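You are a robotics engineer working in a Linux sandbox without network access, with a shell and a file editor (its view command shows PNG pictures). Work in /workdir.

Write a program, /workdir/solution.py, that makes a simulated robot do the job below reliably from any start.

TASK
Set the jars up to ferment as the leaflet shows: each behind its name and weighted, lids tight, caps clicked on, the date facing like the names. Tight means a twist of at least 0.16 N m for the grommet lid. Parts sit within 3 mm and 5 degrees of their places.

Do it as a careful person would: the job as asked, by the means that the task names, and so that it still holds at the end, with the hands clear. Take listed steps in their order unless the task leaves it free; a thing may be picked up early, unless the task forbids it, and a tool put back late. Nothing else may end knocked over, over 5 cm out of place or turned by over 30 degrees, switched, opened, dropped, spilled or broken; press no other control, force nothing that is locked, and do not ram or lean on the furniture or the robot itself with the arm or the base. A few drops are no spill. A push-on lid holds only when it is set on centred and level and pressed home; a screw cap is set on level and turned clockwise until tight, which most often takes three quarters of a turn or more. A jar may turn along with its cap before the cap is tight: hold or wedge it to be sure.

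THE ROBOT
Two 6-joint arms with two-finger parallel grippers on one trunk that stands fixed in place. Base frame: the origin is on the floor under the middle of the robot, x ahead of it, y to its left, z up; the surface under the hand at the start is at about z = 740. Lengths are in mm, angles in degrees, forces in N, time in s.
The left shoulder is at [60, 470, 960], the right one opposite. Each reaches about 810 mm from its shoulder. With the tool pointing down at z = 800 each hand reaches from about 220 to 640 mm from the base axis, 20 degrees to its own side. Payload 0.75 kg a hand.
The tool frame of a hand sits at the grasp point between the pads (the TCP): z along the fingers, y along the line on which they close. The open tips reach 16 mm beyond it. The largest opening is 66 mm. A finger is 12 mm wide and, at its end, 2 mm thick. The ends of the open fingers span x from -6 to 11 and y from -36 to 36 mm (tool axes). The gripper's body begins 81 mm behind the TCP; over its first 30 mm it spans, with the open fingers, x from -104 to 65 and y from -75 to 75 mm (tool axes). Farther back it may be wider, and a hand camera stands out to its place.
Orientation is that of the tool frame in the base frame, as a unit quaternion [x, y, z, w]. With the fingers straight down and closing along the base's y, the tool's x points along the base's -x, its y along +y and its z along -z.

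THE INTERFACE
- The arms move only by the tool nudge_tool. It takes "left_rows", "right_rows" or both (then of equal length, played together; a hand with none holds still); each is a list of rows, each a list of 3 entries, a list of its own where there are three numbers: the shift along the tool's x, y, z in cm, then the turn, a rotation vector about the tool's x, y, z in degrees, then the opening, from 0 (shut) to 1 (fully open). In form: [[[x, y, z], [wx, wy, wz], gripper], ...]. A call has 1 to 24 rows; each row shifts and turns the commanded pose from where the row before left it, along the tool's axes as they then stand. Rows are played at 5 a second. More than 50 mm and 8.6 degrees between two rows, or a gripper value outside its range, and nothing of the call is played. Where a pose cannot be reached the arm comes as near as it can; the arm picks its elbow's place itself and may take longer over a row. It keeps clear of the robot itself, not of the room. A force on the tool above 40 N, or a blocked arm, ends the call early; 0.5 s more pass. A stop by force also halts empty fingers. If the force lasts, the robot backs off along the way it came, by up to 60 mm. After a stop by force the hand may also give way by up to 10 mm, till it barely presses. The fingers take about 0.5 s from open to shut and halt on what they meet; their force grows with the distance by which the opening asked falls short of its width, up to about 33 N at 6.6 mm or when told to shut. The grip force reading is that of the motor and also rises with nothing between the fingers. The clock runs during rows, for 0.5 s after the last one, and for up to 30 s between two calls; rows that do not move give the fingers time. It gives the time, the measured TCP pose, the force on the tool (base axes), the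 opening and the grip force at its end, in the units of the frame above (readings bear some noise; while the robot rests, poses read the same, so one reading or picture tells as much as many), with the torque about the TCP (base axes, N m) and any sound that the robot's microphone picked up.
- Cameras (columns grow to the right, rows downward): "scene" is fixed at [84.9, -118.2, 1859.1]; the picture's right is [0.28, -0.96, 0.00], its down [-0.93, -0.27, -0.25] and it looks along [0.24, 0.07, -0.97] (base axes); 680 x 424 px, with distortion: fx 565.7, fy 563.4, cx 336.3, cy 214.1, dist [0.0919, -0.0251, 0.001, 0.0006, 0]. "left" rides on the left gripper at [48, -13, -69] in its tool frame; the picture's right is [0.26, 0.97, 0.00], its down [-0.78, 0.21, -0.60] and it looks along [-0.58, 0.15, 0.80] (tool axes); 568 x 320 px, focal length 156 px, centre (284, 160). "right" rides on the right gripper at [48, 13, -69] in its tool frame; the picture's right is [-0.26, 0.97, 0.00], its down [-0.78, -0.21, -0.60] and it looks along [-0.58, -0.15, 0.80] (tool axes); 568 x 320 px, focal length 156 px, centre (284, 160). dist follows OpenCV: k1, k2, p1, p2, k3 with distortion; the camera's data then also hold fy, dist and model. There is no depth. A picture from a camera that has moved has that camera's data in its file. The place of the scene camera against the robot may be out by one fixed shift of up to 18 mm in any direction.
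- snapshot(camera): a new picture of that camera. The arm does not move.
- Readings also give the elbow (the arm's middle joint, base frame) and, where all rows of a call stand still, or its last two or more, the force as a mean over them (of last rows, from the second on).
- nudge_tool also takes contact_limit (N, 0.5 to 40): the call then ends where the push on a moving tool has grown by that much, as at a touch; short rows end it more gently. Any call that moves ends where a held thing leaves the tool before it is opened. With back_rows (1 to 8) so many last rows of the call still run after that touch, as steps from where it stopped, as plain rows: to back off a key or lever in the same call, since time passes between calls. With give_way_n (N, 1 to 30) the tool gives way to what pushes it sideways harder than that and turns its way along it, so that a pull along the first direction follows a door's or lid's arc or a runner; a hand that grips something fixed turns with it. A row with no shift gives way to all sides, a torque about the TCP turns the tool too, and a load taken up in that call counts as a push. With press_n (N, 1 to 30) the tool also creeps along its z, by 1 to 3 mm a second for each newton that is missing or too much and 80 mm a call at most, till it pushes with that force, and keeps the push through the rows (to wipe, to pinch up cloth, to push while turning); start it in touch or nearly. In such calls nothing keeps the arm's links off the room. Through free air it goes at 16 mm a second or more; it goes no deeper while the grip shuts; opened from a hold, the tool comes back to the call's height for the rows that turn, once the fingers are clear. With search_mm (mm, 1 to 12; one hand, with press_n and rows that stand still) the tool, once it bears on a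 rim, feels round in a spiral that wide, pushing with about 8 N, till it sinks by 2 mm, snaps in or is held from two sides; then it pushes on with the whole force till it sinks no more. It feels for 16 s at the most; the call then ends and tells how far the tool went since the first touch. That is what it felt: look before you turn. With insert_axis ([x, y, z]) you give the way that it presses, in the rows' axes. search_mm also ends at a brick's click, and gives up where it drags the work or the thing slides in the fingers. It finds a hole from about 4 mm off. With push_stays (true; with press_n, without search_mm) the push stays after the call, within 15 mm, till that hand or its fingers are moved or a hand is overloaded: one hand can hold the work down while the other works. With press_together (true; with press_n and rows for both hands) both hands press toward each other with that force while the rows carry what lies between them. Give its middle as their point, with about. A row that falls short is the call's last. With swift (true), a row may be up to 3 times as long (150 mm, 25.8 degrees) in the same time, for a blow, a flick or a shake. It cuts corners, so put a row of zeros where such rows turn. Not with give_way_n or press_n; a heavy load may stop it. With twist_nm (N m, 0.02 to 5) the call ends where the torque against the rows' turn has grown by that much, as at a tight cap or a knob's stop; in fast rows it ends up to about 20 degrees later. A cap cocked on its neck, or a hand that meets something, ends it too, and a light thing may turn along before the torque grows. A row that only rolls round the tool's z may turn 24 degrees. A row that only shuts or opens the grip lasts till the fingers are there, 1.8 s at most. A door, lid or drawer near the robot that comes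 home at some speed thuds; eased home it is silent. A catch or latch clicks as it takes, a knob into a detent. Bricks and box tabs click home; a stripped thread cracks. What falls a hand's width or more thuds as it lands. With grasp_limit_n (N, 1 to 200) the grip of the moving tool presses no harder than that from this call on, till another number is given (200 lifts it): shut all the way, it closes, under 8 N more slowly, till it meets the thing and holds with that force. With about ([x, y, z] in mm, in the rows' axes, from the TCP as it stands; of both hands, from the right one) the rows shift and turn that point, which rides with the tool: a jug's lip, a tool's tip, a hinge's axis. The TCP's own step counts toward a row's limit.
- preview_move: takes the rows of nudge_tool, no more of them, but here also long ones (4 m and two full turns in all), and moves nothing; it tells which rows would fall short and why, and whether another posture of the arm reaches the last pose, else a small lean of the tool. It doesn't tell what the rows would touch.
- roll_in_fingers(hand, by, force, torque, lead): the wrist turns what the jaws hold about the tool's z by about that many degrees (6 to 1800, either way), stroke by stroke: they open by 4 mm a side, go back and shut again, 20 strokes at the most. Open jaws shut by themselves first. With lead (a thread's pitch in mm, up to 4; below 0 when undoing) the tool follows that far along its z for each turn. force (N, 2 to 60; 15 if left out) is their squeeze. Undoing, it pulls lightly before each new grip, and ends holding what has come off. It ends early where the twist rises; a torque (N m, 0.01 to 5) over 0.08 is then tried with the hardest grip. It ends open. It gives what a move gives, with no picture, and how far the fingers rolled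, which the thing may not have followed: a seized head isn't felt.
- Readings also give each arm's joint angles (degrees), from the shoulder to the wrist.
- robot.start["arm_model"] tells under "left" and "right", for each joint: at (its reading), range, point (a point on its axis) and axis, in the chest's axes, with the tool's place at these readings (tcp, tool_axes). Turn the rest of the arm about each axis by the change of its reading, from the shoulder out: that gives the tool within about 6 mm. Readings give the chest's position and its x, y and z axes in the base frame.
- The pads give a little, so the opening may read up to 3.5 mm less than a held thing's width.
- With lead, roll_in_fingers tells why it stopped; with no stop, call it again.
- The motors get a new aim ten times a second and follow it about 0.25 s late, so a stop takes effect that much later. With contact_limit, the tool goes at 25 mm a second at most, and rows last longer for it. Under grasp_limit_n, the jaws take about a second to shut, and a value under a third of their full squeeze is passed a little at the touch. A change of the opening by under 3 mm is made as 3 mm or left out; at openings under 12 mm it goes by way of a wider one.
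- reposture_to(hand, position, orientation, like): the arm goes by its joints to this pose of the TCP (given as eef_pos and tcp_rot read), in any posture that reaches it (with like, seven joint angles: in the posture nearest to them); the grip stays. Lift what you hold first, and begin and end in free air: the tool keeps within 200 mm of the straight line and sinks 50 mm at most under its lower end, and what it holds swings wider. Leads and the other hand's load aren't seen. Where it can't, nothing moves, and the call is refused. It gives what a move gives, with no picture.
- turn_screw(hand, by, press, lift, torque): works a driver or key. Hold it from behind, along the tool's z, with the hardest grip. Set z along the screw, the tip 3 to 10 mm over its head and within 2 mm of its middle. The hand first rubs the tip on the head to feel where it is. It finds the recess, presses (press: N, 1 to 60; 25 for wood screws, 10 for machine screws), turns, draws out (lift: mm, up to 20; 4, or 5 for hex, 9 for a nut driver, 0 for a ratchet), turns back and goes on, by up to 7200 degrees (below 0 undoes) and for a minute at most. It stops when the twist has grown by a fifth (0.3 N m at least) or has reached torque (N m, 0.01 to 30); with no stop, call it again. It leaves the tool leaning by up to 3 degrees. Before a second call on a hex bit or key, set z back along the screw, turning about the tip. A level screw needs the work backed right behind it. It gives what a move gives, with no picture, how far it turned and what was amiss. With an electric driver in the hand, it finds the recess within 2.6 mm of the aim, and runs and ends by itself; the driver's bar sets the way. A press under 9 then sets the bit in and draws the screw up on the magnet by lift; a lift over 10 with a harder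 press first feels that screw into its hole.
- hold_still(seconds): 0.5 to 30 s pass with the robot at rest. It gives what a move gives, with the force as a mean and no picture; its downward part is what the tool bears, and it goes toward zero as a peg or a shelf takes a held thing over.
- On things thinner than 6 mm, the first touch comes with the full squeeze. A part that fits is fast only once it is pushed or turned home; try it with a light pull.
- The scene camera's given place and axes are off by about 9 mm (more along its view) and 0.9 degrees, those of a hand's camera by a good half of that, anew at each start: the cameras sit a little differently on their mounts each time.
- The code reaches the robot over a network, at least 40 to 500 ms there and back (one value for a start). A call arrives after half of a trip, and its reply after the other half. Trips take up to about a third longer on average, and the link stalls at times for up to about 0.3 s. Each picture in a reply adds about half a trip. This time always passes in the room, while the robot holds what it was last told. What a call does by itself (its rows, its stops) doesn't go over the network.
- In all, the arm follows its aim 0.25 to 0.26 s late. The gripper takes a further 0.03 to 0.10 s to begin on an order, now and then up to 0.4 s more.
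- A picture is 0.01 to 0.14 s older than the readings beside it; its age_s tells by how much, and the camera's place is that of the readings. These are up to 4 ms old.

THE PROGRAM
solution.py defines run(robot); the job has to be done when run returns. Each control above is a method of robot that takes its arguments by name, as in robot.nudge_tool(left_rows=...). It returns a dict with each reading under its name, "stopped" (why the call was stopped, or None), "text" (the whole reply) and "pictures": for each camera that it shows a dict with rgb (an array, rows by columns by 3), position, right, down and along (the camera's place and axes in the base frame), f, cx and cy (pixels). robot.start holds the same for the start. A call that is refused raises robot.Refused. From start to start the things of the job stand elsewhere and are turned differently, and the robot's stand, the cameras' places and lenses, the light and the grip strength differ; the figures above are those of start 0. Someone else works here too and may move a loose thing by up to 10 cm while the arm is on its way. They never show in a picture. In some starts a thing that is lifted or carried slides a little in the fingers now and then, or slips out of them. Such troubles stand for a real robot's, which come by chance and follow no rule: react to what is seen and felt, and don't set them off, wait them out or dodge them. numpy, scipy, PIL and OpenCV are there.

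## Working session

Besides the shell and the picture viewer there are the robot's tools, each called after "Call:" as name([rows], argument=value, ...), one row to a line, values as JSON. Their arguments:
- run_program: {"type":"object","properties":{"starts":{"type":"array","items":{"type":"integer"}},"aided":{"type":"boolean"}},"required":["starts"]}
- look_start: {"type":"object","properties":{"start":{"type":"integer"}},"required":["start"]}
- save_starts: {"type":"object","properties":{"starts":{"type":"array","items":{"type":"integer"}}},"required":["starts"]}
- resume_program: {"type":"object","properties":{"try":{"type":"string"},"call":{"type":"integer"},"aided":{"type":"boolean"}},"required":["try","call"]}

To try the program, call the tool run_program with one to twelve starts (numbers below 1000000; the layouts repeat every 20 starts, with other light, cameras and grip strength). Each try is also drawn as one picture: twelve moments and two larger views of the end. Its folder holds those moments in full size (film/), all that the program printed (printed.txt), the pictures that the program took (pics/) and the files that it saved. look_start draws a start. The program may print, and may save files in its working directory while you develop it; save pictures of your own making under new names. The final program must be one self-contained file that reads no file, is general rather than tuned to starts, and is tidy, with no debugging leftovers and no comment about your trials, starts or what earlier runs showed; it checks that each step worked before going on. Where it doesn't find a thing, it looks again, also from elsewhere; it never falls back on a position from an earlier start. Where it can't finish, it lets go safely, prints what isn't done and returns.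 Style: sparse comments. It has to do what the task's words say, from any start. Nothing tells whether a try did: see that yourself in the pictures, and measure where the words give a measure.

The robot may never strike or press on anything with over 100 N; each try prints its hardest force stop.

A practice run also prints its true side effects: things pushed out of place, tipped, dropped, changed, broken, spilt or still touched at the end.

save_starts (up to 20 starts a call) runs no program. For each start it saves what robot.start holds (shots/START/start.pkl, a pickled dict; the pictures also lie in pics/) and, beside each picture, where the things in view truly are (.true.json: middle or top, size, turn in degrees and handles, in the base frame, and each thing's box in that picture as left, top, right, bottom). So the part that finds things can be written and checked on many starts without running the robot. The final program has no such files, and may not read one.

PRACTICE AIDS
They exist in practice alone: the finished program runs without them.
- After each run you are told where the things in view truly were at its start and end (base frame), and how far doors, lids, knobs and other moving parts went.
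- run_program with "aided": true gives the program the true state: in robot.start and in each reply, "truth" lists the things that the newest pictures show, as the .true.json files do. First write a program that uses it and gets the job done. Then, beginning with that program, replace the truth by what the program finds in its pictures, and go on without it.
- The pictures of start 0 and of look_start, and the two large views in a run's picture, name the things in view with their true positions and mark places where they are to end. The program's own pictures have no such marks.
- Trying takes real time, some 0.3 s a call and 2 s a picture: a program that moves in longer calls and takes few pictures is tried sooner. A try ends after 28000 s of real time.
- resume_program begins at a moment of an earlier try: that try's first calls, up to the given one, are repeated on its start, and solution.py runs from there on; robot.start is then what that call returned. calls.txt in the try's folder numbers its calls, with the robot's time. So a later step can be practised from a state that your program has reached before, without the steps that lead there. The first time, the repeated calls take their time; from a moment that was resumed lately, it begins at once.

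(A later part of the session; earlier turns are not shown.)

```bash
cd /workdir && cat src/h_job.py src/z_run.py
```

```text
STEPS = ([(SLATE, 3)] + [(kind, k) for kind in (JAR, WEIGHT, LID) for k in (2, 1, 0)]
         + [(kind, k) for kind in (AIRLOCK, CAP) for k in (0, 1, 2)])
SWING = 160  # degrees that the wrist turns to either side


class Job(Scene):
    def __init__(self, robot):
        super().__init__(robot)
        self.arm, self.thing, self.leg = self.arms[0], None, None  # those at work

    def base(self, kind, place):
        """The thing that the next one is set on, if it isn't the caddy."""
        stack = self.stacks[place]
        return None if kind in (SLATE, JAR) else stack[0] if kind in (WEIGHT, LID) else stack[-1]

    def seat(self, kind, place):
        base = self.base(kind, place)
        axes = self.caddy.R @ self.slate_turn if kind is SLATE else self.caddy.R
        return Pose(at_height(base.pose.p if base else self.caddy @ PLACES[place], kind.seat), axes)

    def grasp(self, yaw, lean):
        """Looks at the thing from close by and shuts the fingers on it."""
        arm, thing, kind = self.arm, self.thing, self.thing.kind
        self.make_room(arm)
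        arm.grip = kind.gap
        grip = grip_pose(kind, thing.pose.p, yaw, lean)
        self.travel(arm, grip.shifted(kind.lift * Z))
        for height, within, tries, reach in ((kind.lift, 3, 2, 8), (kind.lift - 6, 1.2, 4, 4)):
            arm.settle(grip.shifted(height * Z), within, tries=tries)
            expected = thing.pose.p
            if not self.locate(arm.look(), thing, reach) or norm(thing.pose.p - expected) > reach - 1:
                raise Trouble(f"the {thing} is not where it was")
            yaw = thing.pose.yaw if kind is SLATE else yaw
            grip = grip_pose(kind, thing.pose.p, yaw, lean)
        leeway = np.array([2.5, 2.5, 5] if kind.tall else [2, 2.5, 2])
        for attempt in range(8):
            arm.move(grip.shifted(5 * Z), speed=50)
            arm.move(grip, speed=15)
            miss = (arm.tool @ PAD - grip @ PAD) @ turn(yaw * Z)
            if np.all(abs(miss) < leeway * (1 + 0.07 * attempt)):
                break
            arm.learn(0.5, 1)
            arm.move(grip.shifted(12 * Z), speed=40)
        else:
            raise Trouble(f"the fingers did not get round the {thing}")
        origin = thing.pose if kind is SLATE else Pose(thing.pose.p, turn(arm.tool.yaw * Z))
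        hold = arm.tool.inv() @ origin
        hold.p[1] = 0
        arm.fingers(0)
        load = Load(arm, thing, hold, origin)
        if not load.held:
            raise Trouble(f"the fingers missed the {thing}")
        self.load = load
        return load

    def stands(self):
        """Looks from where the hand is, and from a little higher, whether the thing stands where it should."""
        for _ in range(3):
            if self.locate(self.arm.look(), self.thing, 6):
                return True
            self.arm.move(self.arm.goal.shifted(8 * Z) @ Pose(np.zeros(3), turn(8 * Z)), speed=60, rest=1)
        return False

    def release(self):
        """Opens the fingers on the standing thing, draws back and looks at it."""
        load, arm, thing = self.load, self.arm, self.thing
        arm.drag[:] = 0
        load.bear(1)
        thing.pose = Pose(at_height(load.pose.p, thing.pose.p[2]), turn(load.pose.yaw * Z))
        arm.push, self.load = np.zeros(3), None
        arm.fingers(thing.kind.gap)
        arm.move(arm.goal.shifted(thing.kind.lift * Z), speed=60, rest=1)
        if not self.stands():
            raise Trouble(f"the {thing} does not stand where it was set")

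    def set_down(self, place):
        load = self.load
        above = place.shifted(max(load.thing.kind.lift - 10, 25) * Z)
        self.travel(load.arm, load.tool_for(above))
        load.settle(above, 2, 3)
        load.sight(load.arm.look())
        load.move(above, speed=50)
        if not load.lower(place):
            raise Trouble(f"the {load.thing} cannot be set down")
        load.thing.pose = place
        self.release()

    def aim_at(self, place, axes, side):
        """Holds the load beside its seat and measures both in one picture."""
        load, arm, kind = self.load, self.arm, self.thing.kind
        base, seat = self.base(kind, place), Pose(self.seat(kind, place).p, axes)
        tool = load.tool_for(seat.shifted((kind.depth + 20) * Z))
        points = np.vstack([hand_points(kind.width), load.hold @ thing_points(kind)])
        for aside in np.array([side, -side, 0]) * (2 * kind.radius + 8):
            beside = tool.shifted(aside * tool.R[:, 1])
            if aside and not (arm.reaches(beside, 2) and clearance(beside @ points, self.blocks(load.thing)) > 8):
                continue
            self.travel(arm, beside)
            arm.settle(beside, 4, tries=1)
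            view = arm.look()
            if not load.sight(view):
                continue
            hidden = load.hides(view)
            if kind is LID and not aside:  # from here the lid hides the jar, which its pocket keeps in place
                return seat
            if self.locate(view, base, 3.5, hidden) if base else self.locate_caddy(view, place, hidden):
                seat = self.seat(kind, place)
                return seat if kind is SLATE else Pose(seat.p, axes)
        raise Trouble(f"the {load.thing} and its seat are not in sight")

    def sits(self, seat):
        """A look shows whether a tall thing went in, or only gave way in the fingers."""
        load, kind = replace(self.load, seated=True), self.thing.kind
        return not kind.tall or load.sight(self.arm.look()) and norm(load.pose.p - seat.p) < kind.depth / 2

    def insert(self, place, axes):
        """Sets the load into its seat, feeling for the way in."""
        load, kind = self.load, self.thing.kind
        for attempt in range(12):
            seen = load.within_reach(self.aim_at(place, axes, self.arm.side * (-1) ** (attempt // 2)))
            outward = turn(heading(seen.p - self.arm.shoulder) * Z)
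            seat = seen.shifted(outward @ load.best_aim())
            rim = seat.shifted(outward @ [-load.overshoot, 0, kind.depth])
            load.move(rim.shifted(16 * Z), rim.shifted(10 * Z), speed=70)
            load.settle(rim.shifted(10 * Z), 0.5, 6)
            for _ in range(3):
                if load.peck(rim):
                    if load.lower(seat) and self.sits(seat):
                        load.thing.pose, load.seated = seat, True
                        return
                    break
                load.misses.append(at_height(load.pose.p - seen.p, 0) @ outward)
                load.overshoot += 0.3 * (np.clip((load.pose.p - rim.p) @ outward[:, 0], -3, 3) - load.overshoot)
            load.arm.push = kind.weight * Z
            load.move(rim.shifted(16 * Z), speed=40)
        raise Trouble(f"the {load.thing} did not go into its seat")

    def bring(self, place):
        """Brings the thing into its seat, by way of a free spot where one grasp won't do. Ends holding it."""
        thing, kind = self.thing, self.thing.kind
        for _ in range(4):
            seat = self.seat(kind, place)
            if not self.load:
                self.leg = plan_route(self.arms, thing, seat, self.blocks(thing),
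                                      self.blocks(thing, *self.stacks[place]), self.spots())
                self.arm = self.leg.arm
                self.grasp(self.leg.take_yaw, self.leg.lean)
                self.arm.push, self.arm.snapped = kind.weight * Z, False
                self.arm.move(self.arm.goal.shifted(kind.lift * Z), speed=60)
            if self.leg.last:
                yaw = heading(seat.p - self.arm.shoulder) + SWING if kind is LID else self.leg.put_yaw
                return self.insert(place, seat.R if kind is SLATE else turn(yaw * Z))
            self.set_down(Pose(self.leg.place.p, turn(self.leg.put_yaw * Z)))
        raise Trouble(f"the {thing} did not get to its place")

    def screw(self):
        """Turns the lid down, pressing the jar against its pocket so that it can't turn along."""
        lid, arm = self.thing, self.arm
        inward, yaw = unit(at_height(arm.shoulder - lid.pose.p, 0)), heading(lid.pose.p - arm.shoulder) + SWING
        free = []
        for down, aside in ((4, 0), (8, 6), (11, 7.5), (14, 9)):
            load = self.load or self.grasp(yaw, 0)
            load.seated, start = True, lid.pose.p
            load.move(Pose(start, turn(yaw * Z)), speed=30)
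            load.bear(down, aside * inward)
            turned = tight = 0
            while turned < 2 * SWING and tight < 2:
                turned = min(turned + (80 if not aside else 10 if tight else 32), 2 * SWING)
                lid.pose = Pose(at_height(start, max(start[2] - PITCH * turned / 360, TIGHT_Z)))
                load.move(Pose(lid.pose.p, turn((yaw - turned) * Z)), rest=bool(aside))
                twist = arm.torque[2]
                if not aside:
                    free.append(twist)
                tight = tight + 1 if twist > min(np.median(free), 0.12) + 0.18 else 0
            load.move(Pose(lid.pose.p, turn((yaw - turned + 1.5 * bool(tight)) * Z)))
            for force in (8, 8, 8, 4) if aside else ():
                load.steer(lid.pose, force)
            self.release()
            if tight >= 2 and lid.pose.p[2] < TIGHT_Z + 1.6:
                return
        raise Trouble("the lid did not get tight")

    def click(self):
        """Presses the cap home: as it is held, and else with the shut fingers on its top."""
        cap, arm = self.thing, self.arm
        if self.load:
            self.load.click(cap.pose, 24)
            self.release()
        if not arm.snapped:
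            axes = pointing(heading(cap.pose.p - arm.shoulder), self.leg.lean)
            tool = Pose(cap.pose.p + CAP.height * Z - axes @ TIPS, axes)
            finger = Load(arm, cap, tool.inv() @ cap.pose)
            arm.grip = 0
            self.travel(arm, tool.shifted(18 * Z))
            finger.settle(cap.pose.shifted(10 * Z), 1, 4)
            finger.move(cap.pose, speed=20)
            finger.click(cap.pose, 30)
            arm.push, arm.grip = np.zeros(3), CAP.gap
            arm.move(grip_pose(CAP, cap.pose.p, arm.goal.yaw, self.leg.lean).shifted(CAP.lift * Z), speed=40, rest=2)
            if not (self.stands() and arm.snapped):
                raise Trouble("the cap did not click")

    def draw_back(self):
        """After a mishap: lets go of what stands or is lost, and lifts the hand."""
        arm, load, kind = self.arm, self.load, self.thing.kind
        if load and not load.seated:
            load.note_slide()
            if not load.held:
                load.thing.pose = Pose(at_height(load.pose.p, load.origin.p[2]), load.origin.R)
        if load and (load.seated or not load.held):
            self.load = None
        arm.push = kind.weight * Z * bool(self.load)
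        arm.relax()
        if not self.load:
            arm.fingers(kind.gap)
        arm.move(arm.goal.shifted(np.clip(1010 - arm.goal.p[2], 0, kind.lift) * Z), speed=50)

    def recover(self, place, put_back):
        """Finds out where the thing is after a mishap. True if it is in its seat."""
        self.draw_back()
        thing, kind, last = self.thing, self.thing.kind, self.thing.pose
        if self.load:
            if (put_back or self.load.hanging) and kind.stands_alone:
                self.set_down(self.load.origin)
            return False
        seat = self.seat(kind, place)
        if norm((last.p - seat.p)[:2]) < 40:
            thing.pose = last if abs(last.p[2] - seat.p[2]) < 8 else seat
            self.travel(self.arm, grip_pose(kind, seat.p, self.leg.put_yaw, self.leg.lean).shifted(kind.lift * Z))
            if self.stands():
                return True
        self.seek(thing)
        return False

    def fit_in(self, kind, place):
        seat = self.seat(kind, place)
        self.thing = min((thing for thing in self.loose(kind) if thing.place in (None, place)),
                         key=lambda thing: norm(thing.pose.p - seat.p))
        for attempt in range(8):
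            try:
                if not (attempt and self.recover(place, put_back=attempt % 2 == 0)):
                    self.bring(place)
                if kind is LID:
                    self.screw()
                elif kind is CAP:
                    self.click()
                elif self.load:
                    self.release()
                return self.stacks[place].append(self.thing)
            except Trouble as trouble:
                print(f"{trouble}.")
        raise Trouble(f"the {self.thing} could not be fitted")

    def leave(self):
        """Puts back what is still held, and takes the hands away."""
        with suppress(Trouble):
            if self.load:
                self.draw_back()
            if self.load:
                self.set_down(self.load.origin)
        with suppress(Trouble):
            if self.load:
                self.load.seated = True
                self.draw_back()
        for arm in self.arms:
            with suppress(Trouble):
                self.park(arm)

    def left_to_do(self):
        steps = STEPS[sum(map(len, self.stacks)):]
        return ", ".join(f"{kind.name} ({PLACE_NAMES[place]})" for kind, place in steps)

    def work(self):
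        self.survey()
        for kind, place in STEPS:
            self.fit_in(kind, place)


def run(robot):
    job = Job(robot)
    try:
        job.work()
        print("The jars are set up.")
    except Trouble as trouble:
        print(f"Giving up: {trouble}. Not done: {job.left_to_do()}.")
    finally:
        job.leave()
```

```bash
cd /workdir && cat src/a_head.py src/b_arm.py
```

```text
"""Sets up the fermenting set in the leaflet's order: slate, jars, weights, lids, airlocks, caps."""
from contextlib import suppress
from dataclasses import dataclass, field, replace
from itertools import chain, combinations, cycle, product

import cv2
import numpy as np
from scipy.optimize import least_squares, minimize
from scipy.spatial.transform import Rotation

X, Y, Z = np.eye(3)


class Trouble(Exception):
    """A step did not work."""


def turn(degrees):
    return cv2.Rodrigues(np.radians(np.asarray(degrees, float)))[0]


def turn_of(matrix):
    return Rotation.from_matrix(matrix).as_rotvec(degrees=True)


def norm(v):
    return float(np.linalg.norm(v))


def unit(v):
    return v / (np.linalg.norm(v, axis=-1, keepdims=True) + 1e-12)


def heading(v):
    return float(np.degrees(np.arctan2(v[1], v[0])))


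def at_height(p, z):
    return np.array([p[0], p[1], z], float)


def grid(xs, ys, zs):
    return np.stack(np.meshgrid(xs, ys, zs, indexing="ij"), axis=-1).reshape(-1, 3)


@dataclass
class Pose:
    p: np.ndarray
    R: np.ndarray = field(default_factory=lambda: np.eye(3))

    def __matmul__(self, other):
        if isinstance(other, Pose):
            return Pose(self.p + self.R @ other.p, self.R @ other.R)
        return self.p + np.asarray(other, float) @ self.R.T

    def inv(self):
        return Pose(-self.R.T @ self.p, self.R.T)

    def shifted(self, by):
        return Pose(self.p + by, self.R)

    def towards(self, other, part):
        return Pose(self.p + part * (other.p - self.p), turn(part * turn_of(other.R @ self.R.T)) @ self.R)

    @property
    def yaw(self):
        return heading(np.cross(self.R[:, 1], Z))

    @property
    def tilt(self):
        return float(np.degrees(np.arccos(np.clip(abs(self.R[2, 2]), 0, 1))))


def pointing(yaw, lean=0.0):
    """Tool axes: fingers down, the camera looking towards `yaw`, the fingers leaning that way."""
    return turn(yaw * Z) @ turn((180 - lean) * Y)


UPPER_ARM, FOREARM, HAND = np.array([60.0, 0, 300]), 300.0, 199.7
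ELBOW = 2
LOWEST = np.array([-172, -100, 22, -172, 8, -172])
HIGHEST = np.array([172, 67, 174, 172, 122, 172])
SAG = np.array([0, -0.135, -0.19, -0.8, -0.8, 0])  # degrees per N m
GIVE = np.array([1.0, 0.25, 0.3, 4, 1.5, 5.5])  # degrees per N m
FRICTION = np.array([0.25, 0.5, 0.5, 0.12, 0.2, 0.4])  # degrees
RUN_UP = np.array([0.35, 0.9, 0.7, 0.3, -0.8, 0.5])  # degrees, enough to set every joint sliding
MOUNTS = {"left": Pose(np.array([47.8, -12.5, -69.3]), turn([-31.15, -24.0, 72.4])),
          "right": Pose(np.array([47.9, 12.5, -70.0]), turn([-25.7, -33.37, 100.8]))}
OFFSET, BASE, MOUNT_TURN, MOUNT_SHIFT, LENS, FLEX = (slice(*s) for s in
                                                     ((0, 6), (6, 9), (9, 12), (12, 15), (15, 18), (18, 20)))
SPREAD = np.repeat([3, 8, 0.6, 6, 0.5, 0.04], [6, 3, 3, 3, 3, 2])
WIDEST = 66.0
PAD, TIPS = np.array([0.0, 0, 11]), np.array([2.0, 0, 16.8])


class Arm:
    """One arm. Poses are true ones; `errors` holds how they differ from the motors' readings."""

    def __init__(self, robot, name):
        self.robot, self.name = robot, name
        self.side = 1 if name == "left" else -1
        self.shoulder = np.add(robot.start["chest position"], robot.start["arm_model"][name]["point"][1])
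        self.errors = np.zeros(len(SPREAD))
        self.grip = WIDEST
        self.trim, self.drag = np.array([0, 0.7, 0.6, -0.4, 0.2, 0]), np.zeros(6)
        self.push = np.zeros(3)
        self.sightings, self.snapped = [], False
        self.read(robot.start)
        self.aim, self.command = self.q.copy(), self.q.copy()

    def chain(self, q):
        s = self.side
        upper = turn(-s * q[0] * Z) @ turn(q[1] * Y)
        fore = upper @ turn((q[2] - 90) * Y)
        rolled = fore @ turn(-s * q[3] * X)
        hand = rolled @ turn(q[4] * Y) @ turn(-s * q[5] * X) @ turn(90 * Y)
        elbow = self.shoulder + upper @ UPPER_ARM
        wrist = elbow + FOREARM * fore[:, 0]
        axes = np.array([-s * Z, upper[:, 1], upper[:, 1], -s * fore[:, 0], rolled[:, 1], -s * hand[:, 2]])
        points = np.array([self.shoulder, self.shoulder, elbow, wrist, wrist, wrist])
        return Pose(wrist + HAND * hand[:, 2], hand), axes, points

    def solve(self, pose):
        w = pose.p - HAND * pose.R[:, 2] - self.shoulder
        a, b, d = norm(UPPER_ARM), FOREARM, norm(w)
        crank = np.degrees(np.arctan2(UPPER_ARM[0], UPPER_ARM[2]))
        at_shoulder, at_elbow = np.degrees(np.arccos(np.clip(
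            [(a * a + d * d - b * b) / (2 * a * d), (a * a + b * b - d * d) / (2 * a * b)], -1, 1)))
        lift = np.degrees(np.arctan2(np.hypot(w[0], w[1]), w[2])) - at_shoulder - crank
        bend = 180 - at_elbow + crank
        m = (turn(heading(w) * Z) @ turn((lift + bend - 90) * Y)).T @ pose.R @ turn(-90 * Y)
        wrist = np.degrees([np.arctan2(m[1, 0], -m[2, 0]), np.arccos(np.clip(m[0, 0], -1, 1)),
                            np.arctan2(m[0, 1], m[0, 2])])
        return np.array([-self.side * heading(w), lift, bend, -self.side * wrist[0], wrist[1], -self.side * wrist[2]])

    def gravity(self, q):
        tool, axes, points = self.chain(q)
        shoulder, elbow, wrist = points[1:4]
        torque = np.zeros(6)
        for joints, mass, centre in ((2, 0.8, (shoulder + elbow) / 2), (3, 0.75, (elbow + wrist) / 2),
                                     (5, 0.9, wrist + 0.45 * (tool.p - wrist))):
            arm = centre - points[:joints]
            torque[:joints] += 9.81e-3 * mass * (arm[:, 0] * axes[:joints, 1] - arm[:, 1] * axes[:joints, 0])
        return torque

    def offsets(self, q, errors):
        off = errors[OFFSET].copy()
        off[1:3] += errors[FLEX] * (self.gravity(q)[1:3] - [8, 3.7])
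        return off

    def tool_at(self, q, errors=None):
        errors = self.errors if errors is None else errors
        return self.chain(q + self.offsets(q, errors))[0].shifted(errors[BASE])

    def joints_at(self, pose):
        q = self.solve(pose.shifted(-self.errors[BASE]))
        return q - self.offsets(q, self.errors)

    def joints_for(self, pose, spare=0.0):
        """Joint values for the pose, drawn in towards the shoulder till the elbow is bent well enough."""
        q, least = self.joints_at(pose), LOWEST[ELBOW] + spare
        while q[ELBOW] < least:
            pose = pose.shifted((0.3 + 0.15 * (least - q[ELBOW])) * unit(at_height(self.shoulder - pose.p, 0)))
            q = self.joints_at(pose)
        return q

    def within_reach(self, pose, spare=0.0):
        return self.tool_at(self.joints_for(pose, spare))

    def mount(self, errors=None):
        errors = self.errors if errors is None else errors
        nominal = MOUNTS[self.name]
        return Pose(nominal.p + errors[MOUNT_SHIFT], turn(errors[MOUNT_TURN]) @ nominal.R)

    def reaches(self, pose, spare=0.0):
        q = self.joints_at(pose)
        return bool(np.all(q > LOWEST + spare) and np.all(q < HIGHEST - spare))

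    @property
    def tool(self):
        return self.tool_at(self.q)

    def read(self, reply):
        def get(key):
            return reply[f"{self.name}_{key}"]
        self.q = self.solve(Pose(np.array(get("eef_pos")), Rotation.from_quat(get("tcp_rot")).as_matrix()))
        self.opening = get("opening")
        self.force = np.array(reply.get(f"{self.name}_mean force", get("contact_force")))
        self.torque = np.array(get("wrist_torque"))
        self.snapped |= "snap" in reply.get("text", "")
        return reply

    def play(self, commands):
        """Plays joint commands as rows of nudge_tool."""
        path = [self.command]
        for command in commands:
            step = self.chain(path[-1])[0].inv() @ self.chain(command)[0]
            parts = int(max(norm(step.p) / 42, norm(turn_of(step.R)) / 7.8)) + 1
            path += list(np.linspace(path[-1], command, parts + 1)[1:])
        for first in range(1, len(path), 24):
            part = path[first - 1:first + 24]
            poses = [self.chain(command)[0] for command in part]
            steps = [a.inv() @ b for a, b in zip(poses, poses[1:])]
            rows = [[(step.p / 10).tolist(), turn_of(step.R).tolist(), self.grip / WIDEST] for step in steps]
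            try:
                reply = self.read(self.robot.nudge_tool(**{self.name + "_rows": rows}))
            except self.robot.Refused as refusal:
                raise Trouble(str(refusal)) from refusal
            self.command = part[-1]
            if reply["stopped"] or "out of reach" in reply["text"]:
                self.push = np.zeros(3)
                self.relax()
                self.command = self.q.copy() if reply["stopped"] else self.command_for(self.q)
                raise Trouble(reply["stopped"] or f"the {self.name} arm cannot get there")

    def command_for(self, q):
        tool, axes, points = self.chain(q)
        torque = np.sum(axes * np.cross(tool @ PAD - points, self.push), axis=1) / 1000
        return q + SAG * self.gravity(q) + GIVE * torque + self.drag + self.trim

    def commands_for(self, path):
        """Commands that make the joints follow a path in spite of their sag and friction."""
        commands = []
        for q in path:
            self.drag = np.clip(self.drag + 5 * (q - self.aim), -FRICTION, FRICTION)
            self.aim = q
            commands.append(self.command_for(q))
        return commands

    def follow(self, path, rest=0):
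        self.play(self.commands_for(path + path[-1:] * rest))

    def relax(self):
        """From the next command on, aims at where the arm is."""
        self.aim, self.drag = self.q.copy(), np.zeros(6)

    def line(self, start, goal, speed):
        rows = int(max(norm(goal.p - start.p) * 5 / speed, norm(turn_of(goal.R @ start.R.T)) / 6.5)) + 1
        return [self.joints_for(start.towards(goal, k / rows)) for k in range(1, rows + 1)]

    def sweep(self, start, end):
        """Joint values from `start` to `end`, eased at both ends."""
        shift = self.chain(start)[0].inv() @ self.chain(end)[0]
        rows = int(max(norm(shift.p) / 28, norm(turn_of(shift.R)) / 5.5, max(abs(end - start)) / 7)) + 1
        parts = np.arange(1, rows + 1) / rows
        return [start + (part - np.sin(2 * np.pi * part) / 12) * (end - start) for part in parts]

    @property
    def goal(self):
        return self.tool_at(self.aim)

    def move(self, *goals, speed=190, rest=0):
        path, start = [], self.goal
        for goal in goals:
            path += self.line(start, goal, speed)
            start = goal
        self.follow(path, rest)

    def press(self, force, rest=1):
        """Brings the push of the fingers to `force`, where they are aimed."""
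        commands = []
        for self.push in np.linspace(self.push, force, int(norm(force - self.push) / 2.5) + 2)[1:]:
            commands.append(self.command_for(self.aim))
        self.play(commands + commands[-1:] * rest)

    def fingers(self, opening):
        self.grip = opening
        self.play([self.command] * 3)

    def learn(self, gain, most):
        """Trims the commands by a part of what the joints fall short."""
        self.trim = np.clip(self.trim + np.clip(gain * (self.aim - self.q), -most, most), -3, 3)

    def settle(self, goal, within, point=PAD, tries=4):
        """Comes down on `goal` again and again, till `point` of the tool is near its place, above all sideways."""
        q, sideways = self.joints_for(goal), unit(np.cross(Z, goal.p - self.shoulder))
        for k in range(tries):
            self.follow([q - RUN_UP * part for part in (1, 1, 0.65, 0.3, 0)])
            miss = self.tool @ point - self.goal @ point
            self.learn(max(0.85 / (1 + 0.7 * k), 0.3), 2)
            if abs(miss @ sideways) < within and norm(miss) < within + 2:
                break
        self.drag[[0, 3, 5]] = 0

    def look(self):
        picture = self.robot.snapshot(camera=self.name)["pictures"][self.name]
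        axes = Rotation.from_matrix(np.array([picture[k] for k in ("right", "down", "along")]).T).as_matrix()
        camera = Pose(np.array(picture["position"], float), axes)
        self.sightings.append((self.chain(self.q)[0].inv() @ camera).p)
        given = Pose(np.median(self.sightings, axis=0), MOUNTS[self.name].R)
        return View(self, picture, self.solve(camera @ given.inv()), self.opening)
```

```bash
cd /workdir && cat src/c_view.py src/d_things.py
```

```text
MAT_Z, CADDY_Z = 754.0, 790.0
POCKETS = np.array([[0, 100.0, 0], [0, 0, 0], [0, -100, 0]])
SLOT = np.array([45.0, -50, 0])
WHITE = np.log(255 + 12)
TABLE = grid(range(180, 640, 8), range(-600, 520, 8), [MAT_Z])
FINGER = np.array([[5.3, 0, 16.8], [-1.5, 0, 16.8], [-23.9, 6.2, -46], [17.6, 22.8, -30], [8.5, 2.2, 16]])
KNUCKLE = np.array([[17, 2, -14], [29, 5, -36], [33, 7, -52], [33, 38, -52], [28, 36, -36], [-24, 6, -62],
                    [-24, 40, -62]])


@dataclass
class Outline:
    """Points on edges, the edges' directions there, and which side is the outer one."""
    points: np.ndarray
    along: np.ndarray
    out: np.ndarray

    def __add__(self, other):
        return Outline(*(np.vstack([getattr(self, k), getattr(other, k)]) for k in ("points", "along", "out")))

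    def __getitem__(self, keep):
        return Outline(self.points[keep], self.along[keep], self.out[keep])

    def moved(self, pose):
        return Outline(pose @ self.points, self.along @ pose.R.T, self.out @ pose.R.T)

    def flipped(self):
        return Outline(self.points, self.along, -self.out)


NOTHING = Outline(*np.zeros((3, 0, 3)))


def segment(a, b, out, count, margin=0.08):
    a, b = np.array(a, float), np.array(b, float)
    points = a + np.linspace(margin, 1 - margin, count)[:, None] * (b - a)
    return Outline(points, np.tile(unit(b - a), (count, 1)), np.tile(unit(np.array(out, float)), (count, 1)))


def circle(radius, centre, count=36):
    angles = np.arange(count) * 2 * np.pi / count
    out = np.stack([np.cos(angles), np.sin(angles), 0 * angles], axis=1)
    return Outline(radius * out + centre, np.cross(Z, out), out)


def rectangle(centre, half_x, half_y, count_x, count_y, margin=0.08):
    return sum((segment(centre + s * a - b, centre + s * a + b, s * a, count, margin) for s in (1, -1)
                for a, b, count in ((half_x * X, half_y * Y, count_y), (half_y * Y, half_x * X, count_x))), NOTHING)


def finger_outline(opening):
    outline = NOTHING
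    for side in (1, -1):
        near, far, root, back, tip = (FINGER + opening / 2 * Y) * [1, side, 1]
        middle = (near + far + root + back) / 4
        outline += segment(near, far, Z - side * Y, 4, 0.2)
        outline += segment(far, root, (far + root) / 2 - middle, 16, 0.05)
        outline += segment(tip, tip + 0.85 * (back - tip), (tip + back) / 2 - middle, 10, 0.1)
    return outline


CADDY_BORDER = rectangle(8 * X, 52, 150, 12, 30)
CADDY_TOP = sum((circle(29, pocket).flipped() for pocket in POCKETS), CADDY_BORDER)
SLOT_RIM = rectangle(SLOT, 3.4, 25.6, 2, 8, 0.15).flipped()


def sample(image, uv):
    """The image's values at any array of pixel positions."""
    flat = np.clip(uv.reshape(-1, 2), -9, 9999).astype(np.float32)
    flat = np.pad(flat, ((0, -len(flat) % 256), (0, 0))).reshape(-1, 256, 2)
    values = cv2.remap(np.asarray(image, np.float32), flat, None, cv2.INTER_LINEAR, borderMode=cv2.BORDER_REPLICATE)
    return values.reshape(-1, *image.shape[2:])[:uv.size // 2].reshape(uv.shape[:-1] + image.shape[2:])


def blur(image, sigma):
    return cv2.GaussianBlur(np.asarray(image, np.float32), (0, 0), sigma)


class View:
    """A picture of a hand's camera."""

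    def __init__(self, arm, picture, q, opening):
        self.arm, self.q, self.opening = arm, q, opening
        self.rgb = np.asarray(picture["rgb"], np.float32)
        self.lens = np.array([picture["f"], picture["cx"] - 0.5, picture["cy"] - 0.5])
        self.smooth = blur(self.rgb, 0.6)
        self.log = np.log(self.smooth + 12)
        self.grain = 1 + np.median(np.linalg.norm(np.diff(self.smooth[:120], axis=1), axis=2))
        self.update()

    def update(self):
        self.tool = self.arm.tool_at(self.q)
        self.camera = self.tool @ self.arm.mount()
        self.hidden = np.zeros(self.rgb.shape[:2], np.uint8)
        for side in (1, -1):
            for part in (FINGER, np.vstack([FINGER[2:4], KNUCKLE])):
                self.cover(self.hidden, self.tool @ ((part + self.opening / 2 * Y) * [1, side, 1]))
        self.hidden = cv2.dilate(self.hidden, np.ones((5, 5)))
        self.hidden[[0, 1, -2, -1]] = self.hidden[:, [0, 1, -2, -1]] = 1

    def project(self, points, camera=None, errors=None):
        camera = camera or self.camera
        lens = self.lens + (self.arm.errors if errors is None else errors)[LENS]
        local = (points - camera.p) @ camera.R
        return lens[0] * local[..., :2] / np.maximum(local[..., 2:], 3) + lens[1:]

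    def colours(self, points, normal=Z, steepness=0.55):
        """The logarithms of the colours at points of a surface; NaN where it isn't well in sight."""
        uv, rays = self.project(points), unit(points - self.camera.p)
        seen = (sample(self.hidden, uv) == 0) & (rays @ normal < -steepness) & (rays @ self.camera.R[:, 2] > 0.2)
        return np.where(seen[..., None], sample(self.log, uv), np.nan)

    def cover(self, mask, points):
        hull = cv2.convexHull(np.clip(self.project(points), -3000, 3000).round().astype(np.int32))
        cv2.fillConvexPoly(mask, hull, 1)
        return mask

    def trace(self, outline, camera=None):
        """Where an outline lies in the picture, and its outward normals there."""
        uv = self.project(outline.points, camera)
        along = unit(self.project(outline.points + 0.1 * outline.along, camera) - uv)
        normal = along[..., ::-1] * [1, -1]
        out = self.project(outline.points + 0.1 * outline.out, camera) - uv
        return uv, normal * np.sign(np.sum(normal * out, axis=-1, keepdims=True))

    def contrast(self, uv, normal):
        return np.linalg.norm(sample(self.smooth, uv + 0.7 * normal) - sample(self.smooth, uv - 0.7 * normal), axis=-1)

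    def edges(self, image, outline, reach, least, camera=None, hidden=None):
        """The strongest drop of `image` across each point of the outline, within `reach` pixels."""
        uv, normal = self.trace(outline, camera)
        steps = np.arange(-reach - 1.5, reach + 1.51, 0.25)
        probes = uv[:, None] + steps[None, :, None] * normal[:, None]
        profile = sample(image, probes)
        drop = profile[:, :-8] - profile[:, 8:]
        best = drop.argmax(axis=1)
        inner = np.clip(best, 2, drop.shape[1] - 3)
        before, peak, after = (drop[np.arange(len(uv)), inner + k] for k in (-2, 0, 2))
        offset = steps[inner + 4] + 0.25 * (before - after) / np.minimum(before - 2 * peak + after, -1e-9)
        covered = sample(self.hidden if hidden is None else hidden, probes).max(axis=1) > 0
        return uv + offset[:, None] * normal, normal, (best == inner) & (peak > least) & ~covered, ~covered

    def mat_colour(self):
        """That of the bluest large part of the table. Other colours are judged against it."""
        colours = self.colours(TABLE, Z, 0.3)
        colours = colours[np.isfinite(colours[:, 0])]
        warm = colours[:, 0] - colours[:, 2]
        return np.median(colours[warm < np.percentile(warm, 10) + 0.12], axis=0)

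    def tint(self, colours, mat):
        """Colours over the mat's; stretched where the picture is so bright that they have paled."""
        return (colours - mat) / np.clip((WHITE - mat[1]) / 0.5, 0.35, 1)

    def warmth(self):
        """+1 on wood, -1 on the mat, 0 where the fingers are."""
        colours = self.tint(self.log, self.mat_colour())
        return np.clip((colours[..., 0] - colours[..., 2] - 0.27) / 0.15, -1, 1) * (1 - self.hidden)


def caddy_pose(values):
    return Pose(at_height(values, CADDY_Z), turn(values[2] * Z))


def spot_caddy(view):
    """Rough x, y and yaw of the caddy: a long wooden top with the mat all round it."""
    cell, corner = 4, np.array([50, -550])
    x, y = np.meshgrid(*(c + cell * np.arange(n) for c, n in zip(corner, (170, 275))), indexing="ij")
    plan = sample(view.warmth(), view.project(np.stack([x, y, 0 * x + CADDY_Z], axis=-1))).astype(np.float32)
    found = []
    for yaw in range(-30, 31, 4):
        u, v = np.meshgrid(*[cell * np.arange(-48, 49)] * 2, indexing="ij")
        local = np.stack([u, v, 0 * u], axis=-1) @ turn(yaw * Z) - 8 * X
        depth = np.maximum(abs(local[..., 0]) - 52, abs(local[..., 1]) - 150)
        inside, around = depth < -4, (depth > 4) & (depth < 32)
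        score = cv2.filter2D(plan, -1, (inside / inside.sum() - around / around.sum()).astype(np.float32),
                             borderType=cv2.BORDER_CONSTANT)
        k = np.unravel_index(score.argmax(), score.shape)
        found.append((score[k], x[k], y[k], yaw))
    score, *values = max(found)
    return np.array(values, float) if score > 0.9 else None


def nudged(camera, by):
    return Pose(camera.p + 3 * by[3:], turn(by[:3]) @ camera.R)


def match_caddy(view, caddy):
    """The caddy's edges in a view whose camera is known only roughly."""
    top = CADDY_TOP.moved(caddy)
    wood = view.warmth() > 0.5
    if wood.sum() < 500:
        return None
    red = view.log[..., :2].mean(axis=2)
    under = view.cover(np.zeros_like(view.hidden), caddy @ CADDY_BORDER.points) > 0
    level = np.percentile(red[wood & under] if (wood & under).sum() > 200 else red[wood], 70)
    bright = ((wood & (red > level - 0.2)) - 0.5) * (1 - view.hidden)
    by = np.zeros(6)
    for sigma, depth in ((6, 12), (3, 6), (1.5, 3)):
        smooth = blur(bright, sigma) * (1 - view.hidden)

        def misfit(v):
            inner, outer = (sample(smooth, view.project(top.points + s * depth * top.out, nudged(view.camera, v)))
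                            for s in (-1, 1))
            return np.sum(outer - inner) + 0.05 * v @ v
        by = minimize(misfit, by, method="Powell", options=dict(xtol=0.05, ftol=1e-3)).x
    top, light = (CADDY_TOP + SLOT_RIM).moved(caddy), view.rgb[..., :2] ** 1.5 @ [0.7, 0.3]
    for reach in (5, 3, 2):
        uv, normal, good, free = view.edges(light, top, reach, 250, nudged(view.camera, by))

        def misses(v):
            return np.sum((view.project(top.points, nudged(view.camera, v)) - uv) * normal, axis=1)[good]
        by = least_squares(lambda v: np.r_[misses(v), 0.01 * v], by, loss="soft_l1", f_scale=0.3).x
    if good.sum() < 60 or good.sum() < 0.7 * free.sum() or np.median(abs(misses(by))) > 0.4:
        return None
    return (CADDY_TOP + SLOT_RIM).points[good], uv[good], normal[good]


def match_fingers(arm, views):
    """Finds the camera's place on its mount roughly, from the dark fingers."""
    outline = finger_outline(views[0].opening)
    light = np.max([view.log.max(axis=2) for view in views], axis=0)
    light = np.clip(light, *np.percentile(light, [15, 45]))
    nominal, shift = MOUNTS[arm.name], np.zeros(3)
    for sigma in (9, 5, 2.5, 1.2):
        smooth = blur(light, sigma)

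        def misfit(v):
            uv, normal = views[0].trace(outline, nominal.shifted(v))
            return np.mean(sample(smooth, uv - sigma * normal) - sample(smooth, uv + sigma * normal)) + 1e-5 * v @ v
        shift = minimize(misfit, shift, method="Powell", options=dict(xtol=0.05, ftol=1e-4)).x
    arm.errors[MOUNT_SHIFT] = shift


def calibration_poses(arm, caddy):
    for turned, lean, distance, along in ((0, 10, 190, 20), (-45, 20, 125, 60), (55, 0, 135, 80),
                                          (10, -15, 130, 70), (85, 20, 150, 30), (0, 30, 140, -30)):
        for nearer in range(0, 200, 20):
            target = caddy @ [8, arm.side * (along + nearer), 0]
            axes = pointing(heading(target - arm.shoulder) + arm.side * turned, lean)
            pose = Pose(target - axes @ [25, 0, distance], axes)
            if arm.reaches(pose, 6):
                yield pose
                break


def calibrate(arm, views, matches, caddy):
    """Fits the arm's errors, and the caddy's x, y and yaw, to the edges of the caddy and the fingers."""
    count = len(SPREAD)
    values, fingers = np.r_[arm.errors, caddy], []
    for view in views:
        outline = finger_outline(view.opening)
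        uv, normal, good, _ = view.edges(-blur(view.rgb.max(axis=2), 0.6), outline, 3, 20, arm.mount(), 0 * view.hidden)
        fingers.append((outline.points[good], uv[good], normal[good]))

    def misses(v):
        errors, mount = v[:count], arm.mount(v[:count])
        parts = []
        for view, match, (points, uv, normal) in zip(views, matches, fingers):
            parts.append(np.sum((view.project(points, mount, errors) - uv) * normal, axis=1) / 0.5)
            if match:
                points, uv, normal = match
                seen = view.project(caddy_pose(v[count:]) @ points, arm.tool_at(view.q, errors) @ mount, errors)
                parts.append(np.sum((seen - uv) * normal, axis=1) / 0.4)
        return np.concatenate(parts)

    def with_priors(v):
        return np.r_[misses(v), v[:count] / SPREAD, (v[count:] - caddy) / [40, 40, 8]]
    values = least_squares(with_priors, values).x
    values = least_squares(with_priors, values, loss="soft_l1").x
    arm.errors = values[:count]
    for view in views:
        view.update()
    return values[count:]


def unite(arms, caddies):
    """Turns and shifts the frames of the arms, as little as may be, till both see the caddy at one place."""
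    def errors_for(common):
        for arm, own in zip(arms, caddies):
            errors, change = arm.errors.copy(), caddy_pose(common) @ caddy_pose(own).inv()
            errors[0] -= arm.side * (common[2] - own[2])
            errors[BASE] = change @ (arm.shoulder + errors[BASE]) - arm.shoulder
            yield errors
    common = least_squares(lambda v: np.ravel(list(errors_for(v)) / SPREAD), caddies[0]).x
    for arm, errors in zip(arms, list(errors_for(common))):
        arm.errors = errors
    return caddy_pose(common)
@dataclass(eq=False)
class Kind:
    name: str
    radius: float
    height: float
    width: float  # the fingers' opening when they hold it
    gap: float  # their opening round it
    pads: float  # the height at which they take it
    lift: float  # frees it from its stand
    lean: float  # the most that the hand leans to fit it
    seat: float  # the height of its foot when it is set in
    depth: float  # how far it has gone in by then
    weight: float = 0.0
    tips: int = 18  # the most that it is taken to tip in the fingers
    stands_alone: bool = True

    @property
    def tall(self):
        return self.height > 50

    @property
    def headroom(self):
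        return self.depth + 16


SLATE = Kind("slate", 25, 70, 49, 66, 42, 44, 35, 764, 26, weight=0.4, stands_alone=False)
JAR = Kind("jar", 28, 100, 55, 66, 68, 48, 20, 764, 26, weight=2.5)
WEIGHT = Kind("weight", 19, 22, 12, 21, 17, 34, 15, 840, 24, weight=0.3, tips=0)
LID = Kind("lid", 28, 27, 54, 66, 9, 34, 0, 858.3, 5.7)
AIRLOCK = Kind("airlock", 16, 66, 30.5, 50, 46, 36, 50, 864.8, 14.5, stands_alone=False)
CAP = Kind("cap", 19, 12, 37, 56, 8, 24, 25, 924.8, 6, tips=8)
TIGHT_Z, PITCH = 851.8, 4.0


@dataclass(eq=False)
class Thing:
    kind: Kind
    pose: Pose  # of the middle of its foot
    hue: float = 0.0
    place: int = None  # the pocket that a jar belongs in

    def __str__(self):
        return self.kind.name

    @property
    def block(self):
        if self.kind is SLATE:
            return Block(self.pose, 3, 25, 0, self.pose.p[2] + SLATE.height)
        return Block(self.pose, 0, 0, self.kind.radius, self.pose.p[2] + self.kind.height)


@dataclass
class Block:
    """An upright obstacle: a rectangle with a round border, up to a height."""
    pose: Pose
    half_x: float
    half_y: float
    radius: float
    top: float

    def distance(self, points):
        local = abs((points - self.pose.p) @ self.pose.R)[..., :2] - [self.half_x, self.half_y]
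        aside = np.linalg.norm(np.maximum(local, 0), axis=-1) + np.minimum(local.max(axis=-1), 0) - self.radius
        return np.maximum(aside, points[..., 2] - self.top)


def ring(radius, z, eye=None, half=0):
    """A level circle; with `half` 1 or -1, the half that faces the eye or the other one."""
    outline = circle(radius, z * Z, int(24 + radius))
    return outline[half * np.sum(outline.out * (eye - outline.points), axis=1) >= 0] if half else outline


def wall(radius, low, high, eye):
    """The sides of an upright cylinder's silhouette."""
    outline, away = NOTHING, norm(eye[:2])
    for side in (1, -1) if away > 1.2 * radius else ():
        out = turn((heading(eye) + side * np.degrees(np.arccos(radius / away))) * Z)[:, 0]
        outline += segment(radius * out + low * Z, radius * out + high * Z, out, int((high - low) / 4))
    return outline


def slab(half, eye, faces):
    """The edges of an upright box at which the eye sees so many of the two faces."""
    outline, middle = NOTHING, half * Z
    for k, (a, b) in enumerate(((Y, Z), (X, Z), (X, Y))):
        for u, v in ((a, b), (a, -b), (-a, b), (-a, -b)):
            centre, along = middle + (u + v) * half, np.eye(3)[k] * half
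            if np.sum([u, v] @ (eye - centre) > 0) in faces:
                outline += segment(centre - along, centre + along, u + v, int(half[k] / 2) + 2, 0.15)
    return outline


def outline_of(kind, eye, lifted=False):
    if kind is SLATE:
        edges = slab(np.array([3, 25, 35]), eye, (1,) if lifted else (1, 2))
        return edges[lifted | (edges.points[:, 2] > 27)]
    if kind is JAR:
        return ring(25.25, 76.2) + ring(21.45, 100.35) + ring(24.55, 100.35) + wall(28, 40, 80, eye)
    if kind is WEIGHT:
        return ring(18.75, 9) + ring(6.8, 9.3, eye, 1)
    if kind is LID:
        grommet = ring(10.35, 26.55, eye, -1) + ring(10.3, 15.8, eye, 1) + wall(10.4, 17, 26, eye) + ring(5.3, 26.55)
        return ring(27.9, 15, eye, -1) + ring(28.05, 0.6, eye, 1) + grommet
    if kind is AIRLOCK:
        cup = ring(15.8, 66.4) + ring(13.35, 66.4) + ring(15.8, 22.7, eye, 1) + wall(15.75, 25, 64, eye)
        below = ring(8.7, 14, eye, 1) + (ring(3.5, 0, eye, 1) if lifted else NOTHING)
        at_cup = below.points + (eye - below.points) * (22.7 - below.points[:, 2:]) / (eye[2] - below.points[:, 2:])
        return cup + below[np.hypot(*at_cup.T[:2]) > 17]
    return ring(18.6, 12.1, eye, -1) + ring(17.95, 12.6, eye, 1) + ring(18.5, 1.6, eye, 1)


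def displaced(pose, by):
    """`pose` shifted by by[:3] and turned by by[3:], in its own axes."""
    return pose @ Pose(by[:3], turn(by[3:]))


def agreement(view, outline, shifts, hidden):
    """How well an outline lies on the picture's edges, at one shift or at each of many."""
    uv, normal = view.project(outline.points + shifts[..., None, :]), view.trace(outline)[1]
    free, strength = sample(hidden, uv) == 0, view.contrast(uv, normal)
    return np.sum(free * strength / (strength + 3 * view.grain), axis=-1) / (free.sum(axis=-1) + 0.2 * len(normal))


def search(view, outline, reach, hidden):
    """The level shift, within `reach`, that lays an outline best on the picture's edges."""
    best = np.zeros(3)
    pixel = norm(outline.points.mean(axis=0) - view.camera.p) / view.lens[0]
    for step, reach in ((1.2 * pixel, reach), (0.4 * pixel, 1.3 * pixel)):
        steps = step * np.arange(-int(reach / step), int(reach / step) + 1)
        shifts = best + grid(steps, steps, [0])
        best = shifts[np.argmax(agreement(view, outline, shifts, hidden))]
    return best


def fit(view, outline, pose, spread, hidden, about=None):
    """Fits the pose of an outline to the edges near it. Gives the pose and the part of the outline that was met."""
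    about = Pose(outline.points.mean(axis=0) if about is None else about)
    centre, local, by = pose @ about, outline.moved(about.inv()), np.zeros(6)
    steps, spread = np.arange(-2, 2.01, 0.25), np.array(spread, float)
    for width in (1.5, 1.0, 0.8):
        uv, normal = view.trace(local.moved(displaced(centre, by)))
        probes = uv[:, None] + steps[None, :, None] * normal[:, None]
        strength = view.contrast(probes, normal[:, None])
        peaks = (strength[:, 1:-1] >= strength[:, :-2]) & (strength[:, 1:-1] > strength[:, 2:])
        best = np.argmax(peaks * strength[:, 1:-1] * np.exp(-0.5 * (steps[1:-1] / width) ** 2), axis=1)
        before, peak, after = (strength[np.arange(len(uv)), best + k] for k in range(3))
        offset = steps[best + 1] + 0.125 * (before - after) / np.minimum(before - 2 * peak + after, -1e-9)
        free = sample(hidden, probes).max(axis=1) == 0
        good = free & peaks.any(axis=1) & (peak > 2.5 * view.grain)
        found, trust = uv + offset[:, None] * normal, peak / (peak + 4 * view.grain)

        def misses(v):
            return np.sum((view.project(displaced(centre, v) @ local.points) - found) * normal, axis=1)
        by = spread * least_squares(lambda v: np.r_[(trust * misses(v * spread))[good] / 0.4, v], by / (spread + 1e-9),
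                                    loss="soft_l1", max_nfev=12).x
    met = good & (abs(misses(by)) < 0.6)
    return displaced(centre, by) @ about.inv(), met.sum() / max(free.sum(), 0.35 * len(uv))


def bulk(kind):
    if kind is SLATE:
        return grid([-4, 4], [-26, 26], [-1, 71])
    levels = {LID: (0, 17), WEIGHT: (0, 9), AIRLOCK: (22, 67)}.get(kind, (0, kind.height))
    return np.vstack([circle(kind.radius + 1.5, z * Z).points for z in levels] + [circle(6, 0 * Z).points])


def sight(view, outline, pose, reach, hidden, yaw=0.0):
    """The pose of a standing thing that is known to within `reach`, and how much of its outline was met."""
    pose = pose.shifted(search(view, outline.moved(pose), reach, hidden))
    found, met = fit(view, outline, pose, [3, 3, 0.7, 0, 0, yaw], hidden)
    return Pose(at_height(found.p, pose.p[2]), found.R), met
```

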